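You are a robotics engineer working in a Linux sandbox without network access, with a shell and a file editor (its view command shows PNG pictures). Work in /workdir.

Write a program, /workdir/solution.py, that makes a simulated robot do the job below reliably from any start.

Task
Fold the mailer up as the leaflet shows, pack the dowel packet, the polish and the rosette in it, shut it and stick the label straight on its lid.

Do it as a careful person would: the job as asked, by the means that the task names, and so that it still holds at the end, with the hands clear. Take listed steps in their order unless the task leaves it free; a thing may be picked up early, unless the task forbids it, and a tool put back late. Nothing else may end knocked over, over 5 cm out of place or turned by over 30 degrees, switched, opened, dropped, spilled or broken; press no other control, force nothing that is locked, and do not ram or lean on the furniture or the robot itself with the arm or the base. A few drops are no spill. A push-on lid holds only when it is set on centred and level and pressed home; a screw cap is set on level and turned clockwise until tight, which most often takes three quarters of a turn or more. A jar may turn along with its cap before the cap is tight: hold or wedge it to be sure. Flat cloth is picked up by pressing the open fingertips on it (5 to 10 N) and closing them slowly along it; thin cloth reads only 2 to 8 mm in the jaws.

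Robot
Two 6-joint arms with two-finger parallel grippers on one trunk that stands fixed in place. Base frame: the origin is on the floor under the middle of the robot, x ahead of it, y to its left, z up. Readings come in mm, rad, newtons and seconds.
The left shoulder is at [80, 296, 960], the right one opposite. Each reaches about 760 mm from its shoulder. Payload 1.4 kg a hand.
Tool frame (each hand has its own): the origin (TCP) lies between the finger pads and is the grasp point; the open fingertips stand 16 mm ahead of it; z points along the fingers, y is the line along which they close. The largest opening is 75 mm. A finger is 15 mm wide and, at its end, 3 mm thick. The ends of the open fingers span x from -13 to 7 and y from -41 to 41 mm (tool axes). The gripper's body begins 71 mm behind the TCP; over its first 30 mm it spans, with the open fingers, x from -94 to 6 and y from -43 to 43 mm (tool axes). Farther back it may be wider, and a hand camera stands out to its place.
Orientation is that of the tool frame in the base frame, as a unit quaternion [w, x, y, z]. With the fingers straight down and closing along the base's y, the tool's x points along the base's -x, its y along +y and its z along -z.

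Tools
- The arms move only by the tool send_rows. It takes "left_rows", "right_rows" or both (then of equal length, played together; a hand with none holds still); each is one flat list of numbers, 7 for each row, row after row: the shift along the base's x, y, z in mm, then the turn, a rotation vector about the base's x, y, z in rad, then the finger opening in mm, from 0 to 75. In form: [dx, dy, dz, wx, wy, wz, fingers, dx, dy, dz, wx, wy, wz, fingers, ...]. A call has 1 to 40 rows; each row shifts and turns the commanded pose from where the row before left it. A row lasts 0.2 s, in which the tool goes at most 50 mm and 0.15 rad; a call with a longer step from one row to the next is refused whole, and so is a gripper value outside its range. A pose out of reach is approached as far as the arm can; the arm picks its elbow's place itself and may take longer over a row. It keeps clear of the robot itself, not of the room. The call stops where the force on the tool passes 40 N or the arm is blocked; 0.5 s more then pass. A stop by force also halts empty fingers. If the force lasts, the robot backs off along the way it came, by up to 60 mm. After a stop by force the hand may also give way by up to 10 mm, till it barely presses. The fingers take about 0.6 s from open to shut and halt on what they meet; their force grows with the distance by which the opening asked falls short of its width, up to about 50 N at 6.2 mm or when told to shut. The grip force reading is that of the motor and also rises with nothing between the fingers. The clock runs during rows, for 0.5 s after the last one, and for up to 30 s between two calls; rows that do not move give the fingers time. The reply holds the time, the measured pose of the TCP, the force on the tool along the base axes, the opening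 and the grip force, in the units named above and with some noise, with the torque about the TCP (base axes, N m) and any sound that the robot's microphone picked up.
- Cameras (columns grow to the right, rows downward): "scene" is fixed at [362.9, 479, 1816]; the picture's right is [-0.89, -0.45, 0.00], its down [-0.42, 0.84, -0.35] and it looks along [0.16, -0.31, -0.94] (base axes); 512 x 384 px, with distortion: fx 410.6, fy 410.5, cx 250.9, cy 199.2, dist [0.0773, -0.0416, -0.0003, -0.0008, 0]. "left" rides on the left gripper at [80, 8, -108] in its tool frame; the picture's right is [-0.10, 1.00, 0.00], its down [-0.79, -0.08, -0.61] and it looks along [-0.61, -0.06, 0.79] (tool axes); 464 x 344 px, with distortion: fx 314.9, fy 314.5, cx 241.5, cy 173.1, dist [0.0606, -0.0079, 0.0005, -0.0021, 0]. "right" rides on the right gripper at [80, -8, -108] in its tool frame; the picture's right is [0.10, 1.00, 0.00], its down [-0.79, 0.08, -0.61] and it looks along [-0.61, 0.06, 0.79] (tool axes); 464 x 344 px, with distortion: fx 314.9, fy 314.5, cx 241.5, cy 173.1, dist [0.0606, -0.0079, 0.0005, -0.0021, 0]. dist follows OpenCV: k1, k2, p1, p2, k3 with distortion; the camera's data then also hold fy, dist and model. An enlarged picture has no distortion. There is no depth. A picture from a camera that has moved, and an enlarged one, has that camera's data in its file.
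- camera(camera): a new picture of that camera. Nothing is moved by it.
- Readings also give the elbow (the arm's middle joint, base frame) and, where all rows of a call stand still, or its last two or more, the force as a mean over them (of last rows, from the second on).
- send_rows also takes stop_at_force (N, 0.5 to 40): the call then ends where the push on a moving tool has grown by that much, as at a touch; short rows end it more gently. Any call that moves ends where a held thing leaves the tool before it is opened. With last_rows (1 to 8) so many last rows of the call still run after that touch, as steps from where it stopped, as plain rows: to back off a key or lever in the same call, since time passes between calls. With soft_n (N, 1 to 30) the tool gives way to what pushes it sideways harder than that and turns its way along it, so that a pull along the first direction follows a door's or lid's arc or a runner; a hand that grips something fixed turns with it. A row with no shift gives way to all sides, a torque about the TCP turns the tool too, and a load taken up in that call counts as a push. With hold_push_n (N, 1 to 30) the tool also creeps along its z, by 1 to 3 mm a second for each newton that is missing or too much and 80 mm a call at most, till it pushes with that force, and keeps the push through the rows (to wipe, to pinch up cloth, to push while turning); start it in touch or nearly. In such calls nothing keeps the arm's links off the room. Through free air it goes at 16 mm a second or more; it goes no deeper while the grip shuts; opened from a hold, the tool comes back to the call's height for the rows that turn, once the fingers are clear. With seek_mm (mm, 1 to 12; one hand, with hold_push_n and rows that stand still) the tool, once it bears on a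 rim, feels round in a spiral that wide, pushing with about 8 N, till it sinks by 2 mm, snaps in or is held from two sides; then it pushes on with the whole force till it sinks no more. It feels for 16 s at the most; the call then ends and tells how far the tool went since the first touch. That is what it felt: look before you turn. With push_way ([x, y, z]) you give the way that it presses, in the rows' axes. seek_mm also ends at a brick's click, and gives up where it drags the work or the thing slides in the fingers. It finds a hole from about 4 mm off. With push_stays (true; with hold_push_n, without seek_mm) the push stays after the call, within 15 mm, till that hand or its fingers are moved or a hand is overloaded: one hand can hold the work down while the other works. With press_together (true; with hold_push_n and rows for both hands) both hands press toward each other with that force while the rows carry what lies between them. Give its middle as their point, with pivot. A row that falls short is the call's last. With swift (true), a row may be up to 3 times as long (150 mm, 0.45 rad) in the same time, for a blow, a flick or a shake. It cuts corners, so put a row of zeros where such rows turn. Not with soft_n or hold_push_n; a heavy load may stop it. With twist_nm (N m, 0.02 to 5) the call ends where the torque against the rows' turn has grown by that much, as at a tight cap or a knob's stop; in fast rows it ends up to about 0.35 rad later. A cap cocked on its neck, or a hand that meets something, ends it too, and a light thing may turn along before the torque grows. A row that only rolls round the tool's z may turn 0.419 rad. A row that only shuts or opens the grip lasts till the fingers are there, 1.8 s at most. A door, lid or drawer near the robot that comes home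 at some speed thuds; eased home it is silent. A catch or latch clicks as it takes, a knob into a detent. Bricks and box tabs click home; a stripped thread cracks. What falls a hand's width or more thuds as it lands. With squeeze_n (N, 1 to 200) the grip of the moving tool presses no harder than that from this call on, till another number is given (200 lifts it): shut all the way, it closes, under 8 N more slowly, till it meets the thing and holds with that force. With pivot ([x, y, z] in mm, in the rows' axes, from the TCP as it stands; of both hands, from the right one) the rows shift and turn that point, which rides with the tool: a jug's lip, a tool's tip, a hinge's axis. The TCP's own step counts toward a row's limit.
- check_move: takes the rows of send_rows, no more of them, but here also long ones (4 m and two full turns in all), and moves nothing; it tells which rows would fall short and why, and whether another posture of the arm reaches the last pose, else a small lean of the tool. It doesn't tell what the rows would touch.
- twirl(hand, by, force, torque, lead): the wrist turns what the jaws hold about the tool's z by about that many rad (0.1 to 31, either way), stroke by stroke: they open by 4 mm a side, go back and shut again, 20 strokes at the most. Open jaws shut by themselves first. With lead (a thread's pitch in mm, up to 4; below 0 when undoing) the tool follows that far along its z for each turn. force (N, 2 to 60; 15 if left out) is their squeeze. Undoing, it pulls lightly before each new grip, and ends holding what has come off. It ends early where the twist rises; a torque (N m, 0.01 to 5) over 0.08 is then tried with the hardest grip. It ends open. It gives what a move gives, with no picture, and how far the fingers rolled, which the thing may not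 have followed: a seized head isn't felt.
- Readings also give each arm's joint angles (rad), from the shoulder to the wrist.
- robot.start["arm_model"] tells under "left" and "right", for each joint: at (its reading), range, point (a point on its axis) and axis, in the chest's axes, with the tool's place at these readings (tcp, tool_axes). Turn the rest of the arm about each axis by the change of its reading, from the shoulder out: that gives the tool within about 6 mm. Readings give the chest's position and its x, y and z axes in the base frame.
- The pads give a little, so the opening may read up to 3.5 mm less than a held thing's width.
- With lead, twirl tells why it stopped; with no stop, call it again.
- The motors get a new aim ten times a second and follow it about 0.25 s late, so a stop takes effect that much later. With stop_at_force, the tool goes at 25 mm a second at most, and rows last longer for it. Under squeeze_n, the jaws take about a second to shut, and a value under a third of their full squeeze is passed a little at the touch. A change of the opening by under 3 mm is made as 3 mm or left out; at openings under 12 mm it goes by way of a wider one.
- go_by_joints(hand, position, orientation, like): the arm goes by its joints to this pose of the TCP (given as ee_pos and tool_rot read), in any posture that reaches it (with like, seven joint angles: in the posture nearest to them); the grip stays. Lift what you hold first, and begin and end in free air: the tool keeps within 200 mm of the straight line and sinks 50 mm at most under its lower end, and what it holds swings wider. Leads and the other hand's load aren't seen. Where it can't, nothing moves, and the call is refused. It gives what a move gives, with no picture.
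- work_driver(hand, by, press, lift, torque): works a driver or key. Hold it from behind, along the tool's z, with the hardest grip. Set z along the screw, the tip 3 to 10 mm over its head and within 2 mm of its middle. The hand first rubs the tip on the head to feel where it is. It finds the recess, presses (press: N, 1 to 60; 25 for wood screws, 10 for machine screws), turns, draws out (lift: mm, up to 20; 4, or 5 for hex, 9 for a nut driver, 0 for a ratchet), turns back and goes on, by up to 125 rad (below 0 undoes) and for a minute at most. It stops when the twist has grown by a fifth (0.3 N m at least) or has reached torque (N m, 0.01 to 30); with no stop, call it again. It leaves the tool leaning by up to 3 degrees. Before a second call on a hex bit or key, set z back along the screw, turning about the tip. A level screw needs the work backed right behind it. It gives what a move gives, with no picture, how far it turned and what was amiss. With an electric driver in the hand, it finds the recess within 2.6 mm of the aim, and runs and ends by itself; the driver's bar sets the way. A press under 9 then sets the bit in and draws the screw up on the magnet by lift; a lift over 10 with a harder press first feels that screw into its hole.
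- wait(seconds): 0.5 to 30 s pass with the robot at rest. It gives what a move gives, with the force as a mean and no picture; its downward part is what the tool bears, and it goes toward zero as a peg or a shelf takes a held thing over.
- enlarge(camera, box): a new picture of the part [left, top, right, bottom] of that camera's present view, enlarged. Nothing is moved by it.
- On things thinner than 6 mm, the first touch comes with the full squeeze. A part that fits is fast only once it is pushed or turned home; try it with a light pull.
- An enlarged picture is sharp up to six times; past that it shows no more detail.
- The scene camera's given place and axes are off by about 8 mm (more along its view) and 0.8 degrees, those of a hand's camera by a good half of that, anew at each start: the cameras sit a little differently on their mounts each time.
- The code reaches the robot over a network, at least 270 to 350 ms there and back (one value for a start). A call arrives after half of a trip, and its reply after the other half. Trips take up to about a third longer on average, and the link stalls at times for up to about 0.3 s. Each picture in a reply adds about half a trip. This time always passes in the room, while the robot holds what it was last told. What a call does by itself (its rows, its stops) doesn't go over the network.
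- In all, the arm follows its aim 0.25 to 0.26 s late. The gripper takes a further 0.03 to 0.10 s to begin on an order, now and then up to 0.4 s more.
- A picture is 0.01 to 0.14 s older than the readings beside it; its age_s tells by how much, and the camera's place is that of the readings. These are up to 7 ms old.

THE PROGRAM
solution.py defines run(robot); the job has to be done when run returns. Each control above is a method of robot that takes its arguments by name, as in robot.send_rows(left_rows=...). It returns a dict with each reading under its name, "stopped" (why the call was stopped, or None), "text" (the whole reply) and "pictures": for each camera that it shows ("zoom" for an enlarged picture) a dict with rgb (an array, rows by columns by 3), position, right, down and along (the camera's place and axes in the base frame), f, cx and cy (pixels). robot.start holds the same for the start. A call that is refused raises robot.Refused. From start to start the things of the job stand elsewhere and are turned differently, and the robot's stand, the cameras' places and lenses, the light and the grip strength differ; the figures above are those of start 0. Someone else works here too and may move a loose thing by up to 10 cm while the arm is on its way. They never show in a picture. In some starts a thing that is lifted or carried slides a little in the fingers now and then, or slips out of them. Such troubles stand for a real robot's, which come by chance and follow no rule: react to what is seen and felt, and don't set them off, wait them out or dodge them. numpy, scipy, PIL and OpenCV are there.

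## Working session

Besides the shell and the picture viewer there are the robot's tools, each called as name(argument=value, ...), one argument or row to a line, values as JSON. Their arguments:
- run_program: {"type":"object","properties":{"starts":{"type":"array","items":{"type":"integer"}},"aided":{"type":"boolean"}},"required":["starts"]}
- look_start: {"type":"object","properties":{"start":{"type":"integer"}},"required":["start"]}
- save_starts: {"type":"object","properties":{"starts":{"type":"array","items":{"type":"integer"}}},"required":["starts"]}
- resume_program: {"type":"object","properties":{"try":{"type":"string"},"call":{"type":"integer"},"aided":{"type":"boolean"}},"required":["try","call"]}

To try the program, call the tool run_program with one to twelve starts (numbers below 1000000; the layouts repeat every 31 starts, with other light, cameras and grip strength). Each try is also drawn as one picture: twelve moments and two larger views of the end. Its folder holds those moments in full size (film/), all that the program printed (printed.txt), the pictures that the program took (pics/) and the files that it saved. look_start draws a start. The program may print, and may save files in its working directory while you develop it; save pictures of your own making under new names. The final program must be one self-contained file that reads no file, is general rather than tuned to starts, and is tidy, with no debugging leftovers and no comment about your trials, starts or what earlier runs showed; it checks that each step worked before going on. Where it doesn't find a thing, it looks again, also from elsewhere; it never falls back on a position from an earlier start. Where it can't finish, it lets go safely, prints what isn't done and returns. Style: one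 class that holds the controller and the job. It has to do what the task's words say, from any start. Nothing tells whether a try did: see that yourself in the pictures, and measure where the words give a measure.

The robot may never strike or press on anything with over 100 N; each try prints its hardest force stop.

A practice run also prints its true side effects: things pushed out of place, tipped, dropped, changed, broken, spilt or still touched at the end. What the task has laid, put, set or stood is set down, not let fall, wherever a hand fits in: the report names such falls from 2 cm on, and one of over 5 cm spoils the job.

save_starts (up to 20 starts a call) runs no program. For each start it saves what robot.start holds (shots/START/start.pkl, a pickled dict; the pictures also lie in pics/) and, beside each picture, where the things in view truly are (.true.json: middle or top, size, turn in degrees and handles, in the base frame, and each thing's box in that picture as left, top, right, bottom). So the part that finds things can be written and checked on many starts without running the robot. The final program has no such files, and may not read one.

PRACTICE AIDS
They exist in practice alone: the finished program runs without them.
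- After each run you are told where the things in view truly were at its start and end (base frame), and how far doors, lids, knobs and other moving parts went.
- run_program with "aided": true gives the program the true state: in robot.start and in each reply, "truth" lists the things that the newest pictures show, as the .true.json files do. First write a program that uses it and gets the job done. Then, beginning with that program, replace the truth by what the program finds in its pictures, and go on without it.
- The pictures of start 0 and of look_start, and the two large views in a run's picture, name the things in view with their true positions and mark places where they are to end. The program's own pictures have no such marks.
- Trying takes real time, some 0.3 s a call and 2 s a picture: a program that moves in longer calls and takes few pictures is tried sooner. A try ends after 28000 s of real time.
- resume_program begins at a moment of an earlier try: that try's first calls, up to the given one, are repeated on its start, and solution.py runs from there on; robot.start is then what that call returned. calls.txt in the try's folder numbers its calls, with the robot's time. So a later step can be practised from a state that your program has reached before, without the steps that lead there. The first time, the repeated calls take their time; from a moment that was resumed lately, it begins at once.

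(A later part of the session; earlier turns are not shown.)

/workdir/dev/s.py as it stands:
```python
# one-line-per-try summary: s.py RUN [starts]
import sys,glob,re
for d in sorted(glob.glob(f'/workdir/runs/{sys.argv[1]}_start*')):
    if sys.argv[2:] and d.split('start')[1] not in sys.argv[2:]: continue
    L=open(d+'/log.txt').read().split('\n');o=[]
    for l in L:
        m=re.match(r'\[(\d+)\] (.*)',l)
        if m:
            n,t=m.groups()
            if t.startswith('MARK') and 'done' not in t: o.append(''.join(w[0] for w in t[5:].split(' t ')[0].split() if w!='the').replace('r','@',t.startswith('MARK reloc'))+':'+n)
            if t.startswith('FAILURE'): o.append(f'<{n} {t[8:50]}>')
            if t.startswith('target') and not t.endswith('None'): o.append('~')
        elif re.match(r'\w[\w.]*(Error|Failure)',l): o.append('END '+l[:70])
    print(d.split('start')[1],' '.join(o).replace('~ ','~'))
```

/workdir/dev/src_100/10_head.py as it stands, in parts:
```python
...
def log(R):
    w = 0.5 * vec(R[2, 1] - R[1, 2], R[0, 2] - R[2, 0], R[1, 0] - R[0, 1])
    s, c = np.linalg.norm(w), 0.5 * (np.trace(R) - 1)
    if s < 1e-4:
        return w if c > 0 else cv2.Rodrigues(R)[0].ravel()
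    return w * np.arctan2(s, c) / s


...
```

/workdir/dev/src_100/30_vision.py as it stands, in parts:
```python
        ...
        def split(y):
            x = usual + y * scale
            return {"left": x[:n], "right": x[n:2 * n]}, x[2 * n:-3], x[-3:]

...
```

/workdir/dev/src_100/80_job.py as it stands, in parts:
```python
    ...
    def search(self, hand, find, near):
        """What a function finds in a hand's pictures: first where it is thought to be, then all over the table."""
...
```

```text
truly, at the start (base frame, mm): mailer middle [463.0, 231.0, 741.0], turned -93.0 degrees; dowel packet middle [432.0, -64.0, 750.0], turned -99.0 degrees; mailer inside top [467.0, 231.0, 743.0], turned -93.0 degrees; polish middle [417.0, -188.0, 749.0], turned -38.0 degrees; rosette middle [528.0, -118.0, 749.0], turned -170.0 degrees; label middle [577.0, 14.0, 815.0], turned -89.0 degrees; mailer right front ear middle [381.0, 123.0, 741.0], turned to -0.0 degrees (shut 90.0, open 0.0); mailer front wall middle [385.0, 235.0, 741.0], turned to 0.0 degrees (shut 90.0, open 0.0); mailer right inner wall middle [454.0, 53.0, 741.0], turned to 0.0 degrees (shut 90.0, open 0.0); mailer right outer wall middle [457.0, 111.0, 741.0], turned to -0.0 degrees (shut 90.0, open 0.0); mailer right wall top middle [456.0, 82.0, 741.0], turned to -0.0 degrees (shut 90.0, open 0.0); mailer left front ear middle [392.0, 347.0, 741.0], turned to -0.0 degrees (shut 90.0, open 0.0); mailer right back ear middle [534.0, 116.0, 741.0], turned to 0.0 degrees (shut 90.0, open 0.0); mailer back wall middle [541.0, 228.0, 741.0], turned to -0.0 degrees (shut 90.0, open 0.0); label feeder middle [620.0, 14.0, 777.0], turned -89.0 degrees; mailer left outer wall middle [468.0, 351.0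, 741.0], turned to -0.0 degrees (shut 90.0, open 0.0)
truly, at the end (base frame, mm): mailer middle [447.0, 204.0, 742.0], turned 11.0 degrees; dowel packet middle [432.0, -64.0, 750.0], turned -99.0 degrees; mailer inside top [446.0, 208.0, 743.0], turned 11.0 degrees; polish middle [417.0, -188.0, 749.0], turned -38.0 degrees; rosette middle [528.0, -118.0, 749.0], turned -170.0 degrees; label middle [577.0, 14.0, 815.0], turned -89.0 degrees; mailer tuck flap middle [433.0, 271.0, 879.0], turned to 1.5 degrees (shut 90.0, open 0.0); mailer lid middle [429.0, 290.0, 809.0], turned to 83.7 degrees (shut 90.0, open 0.0); mailer right lid wing middle [528.0, 311.0, 810.0], turned to -1.3 degrees (shut 90.0, open 0.0); mailer left lid wing middle [330.0, 271.0, 810.0], turned to -1.3 degrees (shut 90.0, open 0.0); mailer back wall middle [432.0, 279.0, 751.0], turned to 21.2 degrees (shut 90.0, open 0.0); mailer right back ear middle [542.0, 300.0, 751.0], turned to 0.0 degrees (shut 90.0, open 0.0); mailer left back ear middle [322.0, 255.0, 751.0], turned to 0.0 degrees (shut 90.0, open 0.0); mailer front wall middle [462.0, 130.0, 751.0], turned to 20.8 degrees (shut 90.0, open 0.0); mailer right outer wall middle [564.0, 228.0, 742.0], turned to 0.8 degrees (shut 90.0, open 0.0); mailer left outer wall middle [329.0, 180.0, 742.0], turned to -0.0 degrees (shut 90.0, open 0.0)
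truly, parts that move: mailer right front ear turns from 90 (shut) to 0 (open) degrees: -0 at the start, -0 to 0.1 on the way, 0.1 at the end; mailer front wall turns from 90 (shut) to 0 (open) degrees: 0 at the start, 0 to 55.9 on the way, 20.8 at the end; mailer right inner wall turns from 90 (shut) to 0 (open) degrees: 0 at the start, 0 to 0 on the way, 0 at the end; mailer right outer wall turns from 90 (shut) to 0 (open) degrees: -0 at the start, -0 to 2.2 on the way, 0.8 at the end; mailer right wall top turns from 90 (shut) to 0 (open) degrees: -0 at the start, -0 to -0 on the way, 0 at the end; mailer left front ear turns from 90 (shut) to 0 (open) degrees: -0 at the start, -0 to -0 on the way, 0 at the end; mailer right back ear turns from 90 (shut) to 0 (open) degrees: 0 at the start, 0 to 0 on the way, 0 at the end; mailer back wall turns from 90 (shut) to 0 (open) degrees: -0 at the start, -0.1 to 51.1 on the way, 21.2 at the end

start 65: the program ran to its end; ended at 1001 s after 325 calls; force stops 0; side effects: none; picture: runs/100_start65/film.png
truly, at the start (base frame, mm): mailer middle [510.0, 268.0, 741.0], turned -115.0 degrees; dowel packet middle [416.0, -77.0, 750.0], turned 24.0 degrees; mailer inside top [514.0, 266.0, 743.0], turned -115.0 degrees; polish middle [312.0, -64.0, 749.0], turned 60.0 degrees; rosette middle [366.0, -210.0, 749.0], turned 78.0 degrees; label middle [520.0, 20.0, 815.0], turned -115.0 degrees; mailer right front ear middle [393.0, 199.0, 741.0], turned to -0.0 degrees (shut 90.0, open 0.0); mailer front wall middle [440.0, 301.0, 741.0], turned to 0.0 degrees (shut 90.0, open 0.0); mailer right outer wall middle [459.0, 159.0, 741.0], turned to -0.0 degrees (shut 90.0, open 0.0); mailer right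 wall top middle [446.0, 132.0, 741.0], turned to -0.0 degrees (shut 90.0, open 0.0); mailer right inner wall middle [434.0, 106.0, 741.0], turned to 0.0 degrees (shut 90.0, open 0.0); mailer right back ear middle [531.0, 134.0, 741.0], turned to 0.0 degrees (shut 90.0, open 0.0); mailer left front ear middle [488.0, 402.0, 741.0], turned to -0.0 degrees (shut 90.0, open 0.0); mailer back wall middle [581.0, 235.0, 741.0], turned to -0.0 degrees (shut 90.0, open 0.0); label feeder middle [559.0, 2.0, 777.0], turned -115.0 degrees; mailer left outer wall middle [561.0, 377.0, 741.0], turned to -0.0 degrees (shut 90.0, open 0.0)
truly, at the end (base frame, mm): mailer middle [448.0, 228.0, 742.0], turned 19.0 degrees; dowel packet middle [416.0, -77.0, 750.0], turned 24.0 degrees; polish middle [312.0, -64.0, 749.0], turned 60.0 degrees; rosette middle [366.0, -210.0, 749.0], turned 78.0 degrees; label middle [520.0, 20.0, 815.0], turned -115.0 degrees; mailer left lid wing middle [327.0, 270.0, 812.0], turned to -1.2 degrees (shut 90.0, open 0.0); mailer tuck flap middle [431.0, 278.0, 879.0], turned to -1.1 degrees (shut 90.0, open 0.0); mailer lid middle [422.0, 303.0, 811.0], turned to 85.8 degrees (shut 90.0, open 0.0); mailer left back ear middle [318.0, 260.0, 753.0], turned to 0.1 degrees (shut 90.0, open 0.0); hinge packet middle [455.0, 685.0, 749.0], turned -98.0 degrees; glide packet middle [500.0, 590.0, 750.0], turned -86.0 degrees; mailer back wall middle [424.0, 299.0, 753.0], turned to 26.3 degrees (shut 90.0, open 0.0); mailer right lid wing middle [517.0, 337.0, 812.0], turned to -1.2 degrees (shut 90.0, open 0.0)
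truly, parts that move: mailer right front ear turns from 90 (shut) to 0 (open) degrees: -0 at the start, -0 to -0 on the way, 0 at the end; mailer front wall turns from 90 (shut) to 0 (open) degrees: 0 at the start, 0 to 56.8 on the way, 21.1 at the end; mailer right outer wall turns from 90 (shut) to 0 (open) degrees: -0 at the start, -0 to 1 on the way, 0.3 at the end; mailer right wall top turns from 90 (shut) to 0 (open) degrees: -0 at the start, -0 to 0.1 on the way, 0 at the end; mailer right inner wall turns from 90 (shut) to 0 (open) degrees: 0 at the start, 0 to 0 on the way, -0 at the end; mailer right back ear turns from 90 (shut) to 0 (open) degrees: 0 at the start, 0 to 0 on the way, 0 at the end; mailer left front ear turns from 90 (shut) to 0 (open) degrees: -0 at the start, -0 to 0.1 on the way, 0.1 at the end; mailer back wall turns from 90 (shut) to 0 (open) degrees: -0 at the start, -0.2 to 60 on the way, 26.3 at the end

start 66: the program ran to its end; ended at 703 s after 186 calls; force stops 0; side effects: none; picture: runs/100_start66/film.png
truly, at the start (base frame, mm): mailer middle [358.0, 164.0, 741.0], turned -81.0 degrees; dowel packet middle [423.0, -262.0, 750.0], turned -123.0 degrees; mailer inside top [362.0, 164.0, 743.0], turned -81.0 degrees; polish middle [312.0, -166.0, 749.0], turned 142.0 degrees; rosette middle [521.0, -19.0, 749.0], turned 99.0 degrees; label middle [533.0, -146.0, 815.0], turned -72.0 degrees; mailer front wall middle [281.0, 152.0, 741.0], turned to 0.0 degrees (shut 90.0, open 0.0); mailer right front ear middle [299.0, 41.0, 741.0], turned to -0.0 degrees (shut 90.0, open 0.0); mailer right outer wall middle [376.0, 45.0, 741.0], turned to -0.0 degrees (shut 90.0, open 0.0); mailer right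 inner wall middle [385.0, -13.0, 741.0], turned to 0.0 degrees (shut 90.0, open 0.0); mailer left front ear middle [265.0, 263.0, 741.0], turned to -0.0 degrees (shut 90.0, open 0.0); mailer back wall middle [435.0, 175.0, 741.0], turned to -0.0 degrees (shut 90.0, open 0.0); mailer left outer wall middle [340.0, 282.0, 741.0], turned to -0.0 degrees (shut 90.0, open 0.0); mailer right wall top middle [380.0, 16.0, 741.0], turned to -0.0 degrees (shut 90.0, open 0.0); label feeder middle [574.0, -133.0, 777.0], turned -72.0 degrees; mailer right back ear middle [450.0, 64.0, 741.0], turned to 0.0 degrees (shut 90.0, open 0.0)
truly, at the end (base frame, mm): mailer middle [345.0, 169.0, 742.0], turned -179.0 degrees; dowel packet middle [423.0, -262.0, 750.0], turned -123.0 degrees; mailer inside top [345.0, 165.0, 743.0], turned -179.0 degrees; polish middle [312.0, -166.0, 749.0], turned 142.0 degrees; rosette middle [521.0, -19.0, 749.0], turned 99.0 degrees; label middle [533.0, -146.0, 815.0], turned -72.0 degrees; hinge packet middle [455.0, 535.0, 749.0], turned -98.0 degrees; mailer right front ear middle [232.0, 244.0, 744.0], turned to 0.7 degrees (shut 90.0, open 0.0)
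truly, parts that move: mailer front wall turns from 90 (shut) to 0 (open) degrees: 0 at the start, 0 to 24.7 on the way, 6.5 at the end; mailer right front ear turns from 90 (shut) to 0 (open) degrees: -0 at the start, -0 to 0.7 on the way, 0.7 at the end; mailer right outer wall turns from 90 (shut) to 0 (open) degrees: -0 at the start, -0.1 to 0.7 on the way, 0.7 at the end; mailer right inner wall turns from 90 (shut) to 0 (open) degrees: 0 at the start, 0 to 0 on the way, 0 at the end; mailer left front ear turns from 90 (shut) to 0 (open) degrees: -0 at the start, -0 to 0.4 on the way, 0.4 at the end; mailer back wall turns from 90 (shut) to 0 (open) degrees: -0 at the start, -2.3 to 13.4 on the way, -1.5 at the end; mailer left outer wall turns from 90 (shut) to 0 (open) degrees: -0 at the start, -0 to 0.3 on the way, 0.3 at the end; mailer right wall top turns from 90 (shut) to 0 (open) degrees: -0 at the start, -0.6 to -0 on the way, -0.6 at the end

start 69: the program ran to its end; ended at 875 s after 271 calls; force stops 0; side effects: sp mailer flap is still touched; sp mailer left inner is still touched; picture: runs/100_start69/film.png
truly, at the start (base frame, mm): mailer middle [377.0, 279.0, 741.0], turned -87.0 degrees; dowel packet middle [465.0, -73.0, 750.0], turned -103.0 degrees; mailer inside top [381.0, 279.0, 743.0], turned -87.0 degrees; polish middle [536.0, -162.0, 749.0], turned 150.0 degrees; rosette middle [645.0, -182.0, 749.0], turned -112.0 degrees; label middle [571.0, 14.0, 815.0], turned -123.0 degrees; mailer right front ear middle [306.0, 163.0, 741.0], turned to -0.0 degrees (shut 90.0, open 0.0); mailer front wall middle [300.0, 275.0, 741.0], turned to -0.0 degrees (shut 90.0, open 0.0); mailer right outer wall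 middle [383.0, 159.0, 741.0], turned to -0.0 degrees (shut 90.0, open 0.0); mailer right wall top middle [384.0, 129.0, 741.0], turned to 0.0 degrees (shut 90.0, open 0.0); mailer right inner wall middle [386.0, 100.0, 741.0], turned to 0.0 degrees (shut 90.0, open 0.0); mailer right back ear middle [459.0, 170.0, 741.0], turned to 0.0 degrees (shut 90.0, open 0.0); mailer back wall middle [456.0, 283.0, 741.0], turned to -0.0 degrees (shut 90.0, open 0.0); mailer left front ear middle [296.0, 388.0, 741.0], turned to -0.0 degrees (shut 90.0, open 0.0); mailer left outer wall middle [372.0, 399.0, 741.0], turned to -0.0 degrees (shut 90.0, open 0.0); mailer right lid wing middle [537.0, 185.0, 741.0], turned to 0.0 degrees (shut 90.0, open 0.0)
truly, at the end (base frame, mm): mailer middle [492.0, 205.0, 741.0], turned 10.0 degrees; dowel packet middle [465.0, -73.0, 750.0], turned -103.0 degrees; mailer inside top [492.0, 209.0, 743.0], turned 10.0 degrees; polish middle [536.0, -162.0, 749.0], turned 150.0 degrees; rosette middle [645.0, -182.0, 749.0], turned -112.0 degrees; label middle [571.0, 14.0, 815.0], turned -123.0 degrees; mailer left inner wall middle [316.0, 173.0, 741.0], turned to 0.2 degrees (shut 90.0, open 0.0); mailer left wall top middle [345.0, 178.0, 741.0], turned to -0.2 degrees (shut 90.0, open 0.0); mailer right lid wing middle [586.0, 256.0, 775.0], turned to -1.8 degrees (shut 90.0, open 0.0); mailer left outer wall middle [374.0, 183.0, 742.0], turned to 0.0 degrees (shut 90.0, open 0.0); mailer tuck flap middle [499.0, 169.0, 759.0], turned to 1.4 degrees (shut 90.0, open 0.0); mailer right outer wall middle [610.0, 226.0, 742.0], turned to 0.0 degrees (shut 90.0, open 0.0); mailer lid middle [486.0, 239.0, 774.0], turned to 138.2 degrees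 (shut 90.0, open 0.0); mailer right front ear middle [616.0, 152.0, 752.0], turned to 0.0 degrees (shut 90.0, open 0.0); mailer left lid wing middle [387.0, 220.0, 775.0], turned to -1.7 degrees (shut 90.0, open 0.0); mailer left front ear middle [395.0, 111.0, 752.0], turned to 0.2 degrees (shut 90.0, open 0.0)
truly, parts that move: mailer right front ear turns from 90 (shut) to 0 (open) degrees: -0 at the start, -0 to -0 on the way, 0 at the end; mailer front wall turns from 90 (shut) to 0 (open) degrees: -0 at the start, -0 to 58.8 on the way, 23.8 at the end; mailer right outer wall turns from 90 (shut) to 0 (open) degrees: -0 at the start, -0 to 2.3 on the way, 0 at the end; mailer right wall top turns from 90 (shut) to 0 (open) degrees: 0 at the start, 0 to 0 on the way, 0 at the end; mailer right inner wall turns from 90 (shut) to 0 (open) degrees: 0 at the start, 0 to 0 on the way, 0 at the end; mailer right back ear turns from 90 (shut) to 0 (open) degrees: 0 at the start, 0 to 0 on the way, 0 at the end; mailer back wall turns from 90 (shut) to 0 (open) degrees: -0 at the start, -0 to 48 on the way, 32.6 at the end; mailer left front ear turns from 90 (shut) to 0 (open) degrees: -0 at the start, -0 to 0.2 on the way, 0.2 at the end

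start 71: the program ran to its end; ended at 1035 s after 335 calls; force stops 0; side effects: none; picture: runs/100_start71/film.png
truly, at the start (base frame, mm): mailer middle [497.0, 270.0, 741.0], turned -110.0 degrees; dowel packet middle [436.0, -54.0, 750.0], turned -161.0 degrees; mailer inside top [501.0, 268.0, 743.0], turned -110.0 degrees; polish middle [465.0, -309.0, 749.0], turned -31.0 degrees; rosette middle [579.0, -40.0, 749.0], turned -16.0 degrees; label middle [675.0, -72.0, 815.0], turned -120.0 degrees; mailer right front ear middle [387.0, 190.0, 741.0], turned to -0.0 degrees (shut 90.0, open 0.0); mailer right inner wall middle [437.0, 101.0, 741.0], turned to 0.0 degrees (shut 90.0, open 0.0); mailer right wall top middle [447.0, 129.0, 741.0], turned to -0.0 degrees (shut 90.0, open 0.0); mailer right outer wall middle [457.0, 157.0, 741.0], turned to -0.0 degrees (shut 90.0, open 0.0); mailer front wall middle [424.0, 296.0, 741.0], turned to 0.0 degrees (shut 90.0, open 0.0); mailer right back ear middle [532.0, 138.0, 741.0], turned to 0.0 degrees (shut 90.0, open 0.0); mailer left front ear middle [463.0, 401.0, 741.0], turned to -0.0 degrees (shut 90.0, open 0.0); mailer back wall middle [571.0, 243.0, 741.0], turned to -0.0 degrees (shut 90.0, open 0.0); mailer right lid wing middle [609.0, 122.0, 741.0], turned to 0.0 degrees (shut 90.0, open 0.0); mailer left outer wall middle [538.0, 383.0, 741.0], turned to -0.0 degrees (shut 90.0, open 0.0)
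truly, at the end (base frame, mm): mailer middle [512.0, 189.0, 742.0], turned 19.0 degrees; dowel packet middle [436.0, -54.0, 750.0], turned -161.0 degrees; polish middle [465.0, -309.0, 749.0], turned -31.0 degrees; rosette middle [579.0, -40.0, 749.0], turned -16.0 degrees; label middle [675.0, -72.0, 815.0], turned -120.0 degrees; mailer left lid wing middle [390.0, 230.0, 813.0], turned to -1.3 degrees (shut 90.0, open 0.0); mailer left back ear middle [381.0, 221.0, 753.0], turned to 0.0 degrees (shut 90.0, open 0.0); hinge packet middle [555.0, 585.0, 749.0], turned -98.0 degrees; mailer lid middle [486.0, 263.0, 812.0], turned to 85.6 degrees (shut 90.0, open 0.0); mailer tuck flap middle [495.0, 237.0, 879.0], turned to -1.2 degrees (shut 90.0, open 0.0)
truly, parts that move: mailer right front ear turns from 90 (shut) to 0 (open) degrees: -0 at the start, -0 to 0.2 on the way, 0.2 at the end; mailer right inner wall turns from 90 (shut) to 0 (open) degrees: 0 at the start, 0 to 0 on the way, 0 at the end; mailer right wall top turns from 90 (shut) to 0 (open) degrees: -0 at the start, -0 to 0.1 on the way, 0.1 at the end; mailer right outer wall turns from 90 (shut) to 0 (open) degrees: -0 at the start, -0 to 1.4 on the way, 0.6 at the end; mailer front wall turns from 90 (shut) to 0 (open) degrees: 0 at the start, 0 to 58.8 on the way, 23.4 at the end; mailer right back ear turns from 90 (shut) to 0 (open) degrees: 0 at the start, 0 to 0 on the way, -0 at the end; mailer left front ear turns from 90 (shut) to 0 (open) degrees: -0 at the start, -0 to 0.1 on the way, 0.1 at the end; mailer back wall turns from 90 (shut) to 0 (open) degrees: -0 at the start, -0 to 60.1 on the way, 27.5 at the end

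start 74: the program ran to its end; ended at 925 s after 300 calls; force stops 0; side effects: none; picture: runs/100_start74/film.png
truly, at the start (base frame, mm): mailer middle [434.0, 270.0, 741.0], turned -122.0 degrees; dowel packet middle [520.0, -202.0, 750.0], turned -15.0 degrees; mailer inside top [437.0, 268.0, 743.0], turned -122.0 degrees; polish middle [445.0, -51.0, 749.0], turned 147.0 degrees; rosette middle [403.0, -236.0, 749.0], turned -21.0 degrees; label middle [590.0, -43.0, 815.0], turned -66.0 degrees; mailer right front ear middle [310.0, 215.0, 741.0], turned to -0.0 degrees (shut 90.0, open 0.0); mailer right outer wall middle [371.0, 168.0, 741.0], turned to -0.0 degrees (shut 90.0, open 0.0); mailer right wall top middle [355.0, 143.0, 741.0], turned to -0.0 degrees (shut 90.0, open 0.0); mailer right inner wall middle [340.0, 118.0, 741.0], turned to 0.0 degrees (shut 90.0, open 0.0); mailer front wall middle [368.0, 311.0, 741.0], turned to 0.0 degrees (shut 90.0, open 0.0); mailer right back ear middle [440.0, 135.0, 741.0], turned to 0.0 degrees (shut 90.0, open 0.0); mailer back wall middle [501.0, 229.0, 741.0], turned to -0.0 degrees (shut 90.0, open 0.0); mailer right lid wing middle [513.0, 103.0, 741.0], turned to 0.0 degrees (shut 90.0, open 0.0); mailer left front ear middle [428.0, 406.0, 741.0], turned to -0.0 degrees (shut 90.0, open 0.0); mailer left outer wall middle [497.0, 372.0, 741.0], turned to -0.0 degrees (shut 90.0, open 0.0)
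truly, at the end (base frame, mm): mailer middle [506.0, 151.0, 741.0], turned -13.0 degrees; dowel packet middle [520.0, -202.0, 750.0], turned -15.0 degrees; mailer inside top [506.0, 155.0, 743.0], turned -13.0 degrees; polish middle [445.0, -51.0, 749.0], turned 147.0 degrees; rosette middle [403.0, -236.0, 749.0], turned -21.0 degrees; label middle [590.0, -43.0, 815.0], turned -66.0 degrees; hinge packet middle [505.0, 635.0, 749.0], turned -98.0 degrees; mailer left lid wing middle [425.0, 251.0, 813.0], turned to -1.4 degrees (shut 90.0, open 0.0); glide packet middle [550.0, 540.0, 750.0], turned -86.0 degrees; mailer left back ear middle [413.0, 248.0, 754.0], turned to 1.2 degrees (shut 90.0, open 0.0)
truly, parts that move: mailer right front ear turns from 90 (shut) to 0 (open) degrees: -0 at the start, -0 to -0 on the way, 0 at the end; mailer right outer wall turns from 90 (shut) to 0 (open) degrees: -0 at the start, -0 to 0.1 on the way, 0.1 at the end; mailer right wall top turns from 90 (shut) to 0 (open) degrees: -0 at the start, -0 to -0 on the way, 0 at the end; mailer right inner wall turns from 90 (shut) to 0 (open) degrees: 0 at the start, 0 to 0 on the way, 0 at the end; mailer front wall turns from 90 (shut) to 0 (open) degrees: 0 at the start, 0 to 35.6 on the way, 11.5 at the end; mailer right back ear turns from 90 (shut) to 0 (open) degrees: 0 at the start, 0 to 0 on the way, 0 at the end; mailer back wall turns from 90 (shut) to 0 (open) degrees: -0 at the start, -0.2 to 61.6 on the way, 27.5 at the end; mailer right lid wing turns from 90 (shut) to 0 (open) degrees: 0 at the start, -6.6 to 0 on the way, -1.4 at the end
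```

```bash
cd /workdir/dev; python3 s.py 100 | cut -c1-330; grep -n "raise the back wall" /workdir/runs/100_start54/log.txt | head; cat k.sh l.sh
```

```text
36 Sfb:57 ll:86 ~@:112 tub:139 rbw:174 rbw:210 rbw:240 rbw:267 rbw:294 END TimeoutError: tries raise the back wall
37 Sfb:55 ~~@:94 ll:126 tub:150 <194 the mailer cannot be made out ['fold_once'> rbw:230 rbw:272 END TimeoutError: quorum
51 <27 the left camera does not make out the blan> Sfb:81 ~@:109 ll:139 tub:164 rbw:202 rbw:232 rbw:262 END TimeoutError: quorum END TimeoutError: quorum
53 Sfb:55 ll:87 tub:112 rbw:147 rbw:178 rbw:208 rbw:238 rbw:270 END TimeoutError: tries raise the back wall
54 Sfb:53 ~@:79 ll:117 tub:141 rbw:178 rbw:213 rbw:246 rbw:279 rbw:311 END TimeoutError: tries raise the back wall
59 Sfb:54 ~@:77 ll:108 tub:133 rbw:177 ~@:190 rbw:220 rbw:251 rbw:281 rbw:310 END TimeoutError: tries raise the back wall
61 Sfb:54 ~@:78 ll:110 tub:133 rbw:166 ~~~~~~@:222 ~~~~~~@:275 ~END TimeoutError: quorum
65 Sfb:56 ~@:86 ll:123 tub:153 <195 the mailer cannot be made out ['fold_once'> rbw:228 rbw:265 rbw:295 rbw:324 END TimeoutError: tries raise the back wall
66 Sfb:56 <78 the left hand cannot reach [587. 226. 786.> ll:109 ~~@:151 tub:175 <177 there is no place at which the hands reach> <179 there is no place at which the hands reach> <181 there is no place at which the hands reach> <183 there is no place at which the hands reach> <185 there is no place at which the hands reach> END 
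69 Sfb:54 ~~~@:126 ll:156 tub:181 ~@:206 rbw:246 END TimeoutError: quorum END TimeoutError: quorum
71 Sfb:56 ~~@:94 ll:127 ~@:147 tub:173 rbw:209 rbw:242 rbw:271 rbw:301 rbw:334 END TimeoutError: tries raise the back wall
74 Sfb:55 ~@:81 ll:104 tub:128 rbw:168 rbw:206 rbw:239 rbw:271 rbw:299 END TimeoutError: tries raise the back wall
65:[141] fold raise the back wall 8.0
90:[178] MARK raise the back wall t 588.1
91:[178] fold raise the back wall 10.1
114:[213] MARK raise the back wall t 701.9
115:[213] fold raise the back wall 10.7
138:[246] MARK raise the back wall t 811.6
139:[246] fold raise the back wall 13.8
161:[279] MARK raise the back wall t 906.2
162:[279] fold raise the back wall 10.6
184:[311] MARK raise the back wall t 990.6
#!/bin/sh
# short log: k.sh RUN FROM TO [width]
./l.sh $1 ${2:-0} ${3:-99999} ${4:-150} | grep -v "unmoved\|MARK done\|extra \[\| spy \| refine \| match \|^ \| touch \| loaded \| hold [lr] \| slid \| rubbed \| best \|Traceback\|^$\| plan \| dab "
#!/bin/sh
# usage: l.sh RUN FROM TO
for f in /workdir/runs/$1*; do
awk -F'[][]' -v a=${2:-0} -v b=${3:-99999} '$2>=a && $2<=b || $2==""' $f/log.txt | sed 's/[rl][bf]e=[0-9]* //g; s/fw=\(89\|90\) //g; s/[lr][wi][tw]=[0-9]* //g; s/[lr]ow=\(89\|90\) //g; s/rerr //; s/, /,/g' | cut -c1-${4:-200}
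done
```

```bash
cd /workdir/dev; sed -n 60,90p /workdir/runs/100_start54/log.txt | cut -c1-220; echo; grep -n "raise the back wall" /workdir/runs/099_start54/log.txt | head -3;  diff <(sed -n '/def swing_way/,/def swing_work/p' src_099/60_fold.py) <(sed -n '/def swing_way/,/def swing_work/p' src/60_fold.py); sed -n '/^def spring/,/^def [a-z_]*(.*way/p' src/10_head.py | head -70
```

```text
[137] MARK done t 446.8
[139] match 1 88.7 617.6 ['back wall']
[141] match 2 83.4 971.1 []
[141] seen [474.4, 244.4, 21.7] fw=22 bw=4 l=14 rwt=3 | true bw=4 low=0 l=13 t=1 (([461.0, 249.0, 743.0], 22.0), ([462.0, 245.0, 742.0], 22.0)) 2.1
[141] MARK tip up the blank t 463.9
[141] fold raise the back wall 8.0
[141] plan left (0.0, -30, (45, 45), 0, -1) 8.0 [-175.8, -0.8, 7.3] [0.5, 0.4, -0.8] [-0.7, 0.7, -0.0] 36.0 13.8
[145] refine right [-2.8, -0.9, -2.8] 158.9 187
[147] hold r tipM [-181.7, -5.3, 0.3] err [-6.0, -4.4, -7.0] rerr 1.6 F [-0.3, 0.1, 15.1] g 36.1
[149] refine left [-0.2, 1.9, -0.5] 128.2 140
[151] [0, 15, 4] plan [ 0. -0.  0.] extra [0. 0. 0.] l tipM [-32.2, 234.9, 32.2] err [-2.2, 0.4, -1.2] rerr 0.4 F [1.3, 2.1, -0.4] g 0.0
[152] [1, 23, 12] plan [ 0.  -0.2  0.3] extra [ 0.3 -0.   0.2] l tipM [-30.3, 218.7, 78.0] err [-0.3, 1.5, -2.5] rerr 0.3 F [1.5, 0.8, -1.1] g 0.0
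[153] [3, 31, 22] plan [ 0.  -0.6  0.4] extra [ 0.4 -0.1  0.7] l tipM [-30.2, 183.0, 123.7] err [-0.2, 1.5, -2.4] rerr 0.5 F [1.7, 1.7, -1.8] g 0.0
[154] [1, 30, 33] plan [ 0.  -0.7  0.4] extra [ 0.4 -0.2  1.1] l tipM [-29.7, 151.1, 127.9] err [0.3, 3.7, 1.1] rerr 0.5 F [2.0, 3.5, -0.5] g 0.0
[155] [29, 45] plan [ 0.  -1.   0.3] extra [ 0.5 -1.3  0.4] l tipM [-30.1, 111.7, 121.3] err [-0.1, -2.4, 6.1] rerr 1.0 F [0.8, 2.9, 0.6] g 0.0
[156] [28, 58] plan [ 0.  -1.1  0.1] extra [ 0.5 -1.4 -0.9] l tipM [-30.2, 85.6, 115.6] err [-0.2, -2.0, 2.2] rerr 1.0 F [1.3, 2.7, 0.9] g 0.0
[157] [26, 71] plan [ 0.  -1.2 -0.2] extra [ 0.5 -1.1 -1.2] l tipM [-29.9, 62.2, 108.6] err [0.1, -1.9, 2.2] rerr 1.0 F [1.2, 2.0, -0.4] g 0.0
[158] [25, 85] plan [ 0.  -1.3 -0.5] extra [ 0.5 -0.8 -1.5] l tipM [-30.1, 43.0, 94.8] err [-0.1, -1.5, 0.1] rerr 0.5 F [-0.6, 1.5, 2.3] g 0.0
[159] [23, 99] plan [ 0.  -1.4 -0.8] extra [ 0.5 -0.4 -1.3] l tipM [-29.8, 28.6, 79.2] err [0.2, -1.6, -0.3] rerr 0.3 F [0.3, 0.2, 1.8] g 0.0
[160] [22, 113] plan [ 0.  -1.1 -1.2] extra [ 0.4  0.1 -1. ] l tipM [-29.8, 17.2, 65.3] err [0.2, 4.5, -5.0] rerr 1.0 F [0.1, 1.9, 1.8] g 0.0
[161] [22, 128] plan [ 0.  -0.8 -1.4] extra [ 0.3 -0.5 -0.3] l tipM [-29.9, 2.2, 54.3] err [0.1, 5.5, -4.3] rerr 1.0 F [0.6, 3.0, 2.3] g 0.0
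[162] [22, 143] plan [ 0.  -0.4 -1.6] extra [ 0.3 -1.5 -0. ] l tipM [-29.6, -14.0, 43.1] err [0.4, 2.1, 0.4] rerr 0.7 F [0.4, 2.9, 3.0] g 0.0
[163] [22, 158] plan [ 0.   0.  -1.6] extra [ 0.3 -2.2 -0.4] l tipM [-29.8, -29.1, 28.3] err [0.2, -4.5, 4.5] rerr 1.2 F [-0.3, 0.8, 2.7] g 0.0
[164] [22, 158] plan [ 0.   0.  -1.6] extra [ 0.4 -1.5 -0.9] l tipM [-31.1, -31.1, 27.5] err [-1.1, -6.6, 3.7] rerr 1.2 F [-0.5, 0.2, 3.4] g 0.0
[165] peek fw=21 bw=48 lfe=0 liw=0 lwt=0 lw=-2 l=138 t=2 | in ([461.0, 248.0, 743.0], 22.0)
[168] MARK done t 542.5
[173] match 1 76.3 344.0 ['back wall']
[175] match 2 54.0 547.7 ['back wall']
[178] match 3 54.4 818.5 ['back wall']
[178] seen [475.2, 243.8, 21.4] fw=23 bw=56 l=31 rwt=3 | true fw=21 bw=21 lfe=0 liw=0 lwt=0 lw=-1 l=83 t=1 (([461.0, 248.0, 743.0], 22.0), ([463.0, 245.0, 742.0], 22.0)) 17.6
[178] MARK raise the back wall t 588.1

65:[142] fold raise the back wall 5.2
89:[176] MARK raise the back wall t 565.0
6a7,9
>             if name == "back wall":
>                 # The lid would yield first to a push near its end.
>                 reach = np.interp(angle + angles["lid"], (38, 60, 115), (length - 15, 132, near))
def spring(name, rest, angle):
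    """The moment with which a crease resists at an angle."""
    return PANELS[name]["moment"] * np.clip((angle - rest) / span(rest), 0.02, 1)


def sprung(angle):
    """The angle to which a crease springs back from this one."""
    return KEEPS * (angle - GIVE)


def bowed(angles, names, point, push):
    """The angles of the creases between a push on a point and the crease that it works on."""
    panels = {name: PANELS[name] for name in names}
    return {name: angles[name] + span(angles[name]) * min(push * (point - p["hinge"]) @ p["out"] / p["moment"], 1)
            for name, p in panels.items()}


def needed_press(holds, openings, tips, forces):
    """How hard each of some points must be held down, for the mailer neither to slide nor to tip under these pushes.

    The nearer a point is to a corner of its panel, the more easily the mailer turns round it."""
    radius = 0.8 * ((93.2, 51.6) - np.abs(holds[:, :2])).max(1) + openings / 4 + 3
    twist = np.abs(cross(tips - holds[:, None], forces)[..., 2]) / np.maximum(radius, 1)[:, None]
    press = (forces[:, 2] + (np.linalg.norm(forces[:, :2], axis=1) + twist) / 0.55).max(1)
    for way, edge in ((X, 93.2), (-X, 93.2), (Y, 51.6), (-Y, 51.6)):
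        tipping = (forces[:, 2] * (edge - tips @ way) + forces @ way * tips[:, 2]).max()
        lever = edge - holds @ way
        hinged = tipping + forces[:, 2].max() * 60 * (lever < -53) - 65
        press = np.maximum(press, np.where(lever > 0, (tipping - 50) / np.maximum(lever, 1), hinged))
    return press


def side_wall(side, outer, bend):
    """A side wall's three angles, from the first and the sum of the other two."""
    top = np.interp(bend, (0, 75, 180), (0, 72, 86))
    return {f"{side} outer wall": outer, f"{side} wall top": top, f"{side} inner wall": bend - top}


def bend_of(angles, side):
    return angles[f"{side} wall top"] + angles[f"{side} inner wall"]


def row_and_ears(side):
    return [f"{side} {part}" for part in ("outer wall", "back ear", "front ear")]


def locked(angles, side):
    return angles[f"{side} outer wall"] > 80 and bend_of(angles, side) > 160


def above_table(angles):
    """A back wall that seems to slope down is level; its lid ends just as high."""
    dip = min(angles["back wall"], 0)
    return {**angles, "back wall": angles["back wall"] - dip, "lid": angles["lid"] + 1.35 * dip}


def pushed_back(angles):
    """The folds with an open lid as far back as a hand that reaches under it may push it."""
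    return {**angles, "lid": 23} if 23 < angles["lid"] < 50 else angles


def stop(tip, R, opening=0.0, folds=None, force=0 * Z):
    """A pose on a hand's way in the box's frame, with the folds that have changed by then and the push it takes."""
    return dict(tip=tip, R=R, opening=opening, folds=folds or {}, force=force)


def shifted(way, shift):
```

```bash
cd /workdir/dev; sed -n 65,89p /workdir/runs/099_start54/log.txt | cut -c1-200; cat > /tmp/a.py <<'E'
import glob,re
for f in sorted(glob.glob('/workdir/runs/09[3-9]*/log.txt')+glob.glob('/workdir/runs/100*/log.txt')):
    L=open(f).read().split('\n')
    for i,l in enumerate(L):
        if 'fold raise the back wall' in l and 'plan' in L[i+1]:
            pre=[x for x in L[:i] if ' seen ' in x][-1]
            g=lambda x,k:(re.search(r'\b'+k+r'=(-?\d+)',x) or [0,'?'])[1]
            a,b=pre.split('| true')
            pk=next((x for x in L[i:] if ' peek ' in x),'');post=next((x for x in L[i:] if ' seen ' in x),'| true').split('| true')[1]
            last=[x for x in L[i:L.index(pk)] if 'extra' in x] if pk else []
            print(f.split('/')[3][:11],'pre',g(a,'bw'),g(a,'l'),'T',g(b,'bw'),g(b,'l'),'|',re.search(r'plan (.*\))',L[i+1])[1],'| n',len(last),'peek',g(pk,'bw'),g(pk,'l'),'post',g(post,'bw'),g(post,'l'));break
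E
python3 /tmp/a.py; grep -n "moment" src/10_head.py | head; grep -n "^ROWS" -A8 src/10_head.py
```

```text
[142] fold raise the back wall 5.2
[142] plan left (3.5, 30, (45, 45), 35, -1) 5.2 [-185.4, -0.4, 4.6] [0.2, 0.3, -0.9] [-0.8, -0.5, -0.3] 0.0 15.0
[146] refine right [1.7, -2.0, 0.2] 76.9 104
[148] hold r tipM [-186.4, -6.0, -0.1] err [-1.1, -5.5, -4.7] rerr 1.4 F [1.4, 0.6, 19.0] g 0.0
[150] refine left [-0.5, -1.0, -1.8] 58.2 74
[155] [0, 17, 2] plan [ 0. -0.  0.] extra [0. 0. 0.] l tipM [28.7, 235.0, 31.1] err [-1.3, -1.1, -2.2] rerr 0.5 F [2.6, 2.7, -0.8] g 0.0
[156] [1, 26, 9] plan [ 0.  -0.2  0.3] extra [0.  0.1 0.3] l tipM [30.1, 220.5, 77.3] err [0.1, 1.4, -2.2] rerr 0.1 F [2.0, 2.7, -1.3] g 0.0
[157] [3, 35, 18] plan [ 0.  -0.6  0.4] extra [-0.1  0.   0.6] l tipM [28.0, 185.9, 122.3] err [-2.0, 1.9, -2.3] rerr 0.3 F [1.2, 3.1, -1.5] g 0.0
[158] [3, 35, 29] plan [ 0.  -0.7  0.3] extra [ 0.3 -0.3  0.8] l tipM [29.3, 161.1, 144.4] err [-0.7, 1.3, -1.9] rerr 0.3 F [0.9, 3.0, -1.3] g 0.0
[159] [3, 35, 40] plan [ 0.  -0.7  0.1] extra [ 0.3 -0.4  1. ] l tipM [30.3, 130.4, 164.0] err [0.3, 0.4, -0.3] rerr 0.3 F [2.4, 2.3, -0.8] g 0.0
[160] [3, 35, 51] plan [ 0.  -0.7  0. ] extra [ 0.3 -0.5  1. ] l tipM [30.3, 95.5, 178.4] err [0.3, -0.2, 1.6] rerr 0.5 F [2.0, 2.8, -0.9] g 0.0
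[161] [3, 35, 64] plan [ 0.  -0.7 -0.1] extra [ 0.3 -0.5  0.8] l tipM [31.7, 57.5, 185.0] err [1.7, -0.6, 2.8] rerr 0.8 F [1.1, 1.7, 0.3] g 0.0
[162] [3, 35, 76] plan [ 0.  -0.7 -0.3] extra [ 0.2 -0.4  0.5] l tipM [32.4, 20.6, 179.9] err [2.4, 0.5, 2.8] rerr 0.8 F [2.4, 2.1, 0.2] g 0.0
[163] [0, 34, 89] plan [ 0.  -0.7 -0.5] extra [-0.  -0.4  0.3] l tipM [29.7, -0.0, 147.9] err [-0.3, -2.7, 5.5] rerr 1.3 F [-0.1, 1.4, 2.9] g 0.0
[164] [31, 102] plan [ 0.  -0.8 -0.7] extra [ 0.5 -0.4 -0.6] l tipM [29.8, -6.8, 109.5] err [-0.2, -3.2, 2.3] rerr 1.0 F [-0.9, 1.3, 2.3] g 0.0
[165] [27, 116] plan [ 0.  -0.9 -1.2] extra [ 0.5  0.  -0.9] l tipM [31.7, -0.9, 82.5] err [1.7, -3.2, 6.6] rerr 1.5 F [-0.1, 0.7, 2.7] g 0.0
[166] [26, 130] plan [ 0.  -0.7 -1.5] extra [ 0.7  0.2 -1.8] l tipM [31.6, -6.9, 60.3] err [1.6, -2.7, 1.4] rerr 0.8 F [0.2, 0.9, 4.4] g 0.0
[167] [26, 144] plan [ 0.  -0.3 -1.6] extra [ 0.2  0.8 -1.6] l tipM [31.0, -15.6, 46.5] err [1.0, 0.9, 3.1] rerr 0.8 F [-0.5, 0.9, 6.0] g 0.0
[168] [26, 158] plan [ 0.   0.1 -1.6] extra [ 0.6  0.4 -2.3] l tipM [37.2, -20.3, 37.4] err [7.2, 4.5, 12.4] rerr 2.3 F [-2.7, 2.5, 9.4] g 0.0
[169] [26, 158] plan [ 0.   0.1 -1.6] extra [ 1.  -0.7 -2.8] l tipM [37.3, -21.6, 35.2] err [7.3, 3.2, 10.2] rerr 2.3 F [0.3, 1.8, 7.5] g 0.0
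[170] peek fw=15 rbe=-18 bw=144 liw=0 lwt=0 lbe=-18 l=36 | in ([481.0, 177.0, 743.0], -8.0)
[173] MARK done t 554.3
[176] match 1 79.4 379.5 []
[176] seen [492.3, 173.4, -7.6] fw=17 bw=85 l=19 row=4 | true liw=0 lbe=-5 (([481.0, 177.0, 743.0], -8.0), ([480.0, 173.0, 741.0], -8.0)) 2.6
[176] MARK raise the back wall t 565.0
095_start50 pre -9 17 T 7 5 | right (1.5, -30, (45, 45), -15, 1) | n 15 peek 146 23 post ? ?
098_start39 pre 7 -1 T ? 0 | left (0.0, -30, (45, 45), 0, -1) | n 14 peek 145 29 post ? ?
098_start58 pre 5 14 T 5 11 | left (2.0, 30, (35, 0), 0, -1) | n 14 peek 145 37 post 84 19
099_start36 pre ? 15 T 1 14 | left (1.5, -30, (45, 45), -15, -1) | n 15 peek 141 43 post ? ?
099_start37 pre ? 17 T 0 15 | left (0.0, -64, (45, 45), 0, -1) | n 15 peek ? 29 post ? 23
099_start41 pre ? 14 T ? ? | left (3.5, 64, (35, 0), 15, -1) | n 16 peek 52 140 post 24 83
099_start51 pre ? 15 T 0 14 | right (0.0, 30, (45, 45), 0, 1) | n 15 peek 141 44 post ? ?
099_start53 pre ? 15 T 0 14 | right (0.0, 30, (45, 45), 0, 1) | n 15 peek 142 44 post ? ?
099_start54 pre 2 17 T 3 14 | left (3.5, 30, (45, 45), 35, -1) | n 15 peek 144 36 post ? ?
099_start57 pre ? 17 T ? ? | left (3.5, 30, (45, 45), 35, -1) | n 15 peek 5 ? post 6 17
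099_start59 pre 5 7 T 6 7 | left (0.0, -30, (45, 45), 0, -1) | n 14 peek 145 36 post 84 17
099_start60 pre 1 16 T 0 15 | left (1.5, 30, (45, 45), 15, -1) | n 15 peek 6 ? post 6 18
099_start62 pre ? 15 T 0 14 | left (0.0, -64, (45, 45), 0, -1) | n 15 peek 10 17 post 9 16
099_start63 pre ? 15 T 0 15 | left (1.5, 30, (45, 20), 15, -1) | n 14 peek 2 ? post 2 23
099_start64 pre ? 14 T 3 12 | left (1.5, 30, (45, 20), -15, -1) | n 15 peek 146 30 post ? 16
100_start36 pre ? 15 T 0 13 | left (0.0, 30, (45, 45), 0, -1) | n 15 peek 44 139 post 20 84
100_start37 pre ? 17 T 0 15 | left (0.0, -64, (45, 45), 0, -1) | n 15 peek 53 138 post ? ?
100_start51 pre ? 16 T 0 15 | right (0.0, 30, (45, 45), 0, 1) | n 15 peek 42 139 post 19 83
100_start53 pre ? 16 T 0 14 | right (0.0, 64, (45, 45), 0, 1) | n 15 peek 47 139 post 20 84
100_start54 pre 4 14 T 4 13 | left (0.0, -30, (45, 45), 0, -1) | n 14 peek 48 138 post 21 83
100_start59 pre ? 14 T 6 8 | left (0.0, -30, (45, 45), 0, -1) | n 15 peek 50 139 post 25 83
100_start61 pre ? 16 T 0 15 | left (0.0, -64, (45, 45), 0, -1) | n 14 peek 51 139 post 21 83
100_start65 pre ? 14 T 0 14 | left (0.0, -30, (45, 45), 0, -1) | n 15 peek 48 139 post 20 83
100_start69 pre 5 14 T ? 10 | left (1.5, -30, (45, 45), 15, -1) | n 14 peek 48 139 post 19 83
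100_start71 pre ? 12 T 3 10 | left (0.0, -64, (45, 45), 0, -1) | n 15 peek 48 138 post 21 83
100_start74 pre ? 16 T 0 14 | left (3.5, 30, (45, 45), 35, -1) | n 15 peek 37 140 post 17 84
94:# A crease gives way at this moment for each mm of its length, and keeps a share of the angle beyond its give.
297:            panels[name]["moment"] = CREASE * np.ptp(polygon[reach < 1] @ cross(out, Z)[:2])
378:    """The moment with which a crease resists at an angle."""
379:    return PANELS[name]["moment"] * np.clip((angle - rest) / span(rest), 0.02, 1)
390:    return {name: angles[name] + span(angles[name]) * min(push * (point - p["hinge"]) @ p["out"] / p["moment"], 1)
90:ROWS = {"front wall": ("front wall", 52.2, 39), "back wall": ("tuck", 200.1, 80), "base": ("tuck", 303.3, 80),
91-        "left outer wall": ("left inner wall", 108.8, 84), "right outer wall": ("right inner wall", 108.8, 84)}
92-LID_FLAPS = ("tuck", "left wing", "right wing")
93-SLOT = (83.6, 88.0, 10.7)
94-# A crease gives way at this moment for each mm of its length, and keeps a share of the angle beyond its give.
95-CREASE, KEEPS, GIVE = 0.75, 0.64, 14.0
96-CLAMP = 26.0
97-BALANCE = np.array([0.0, 52.0, 0.0])
98-
```

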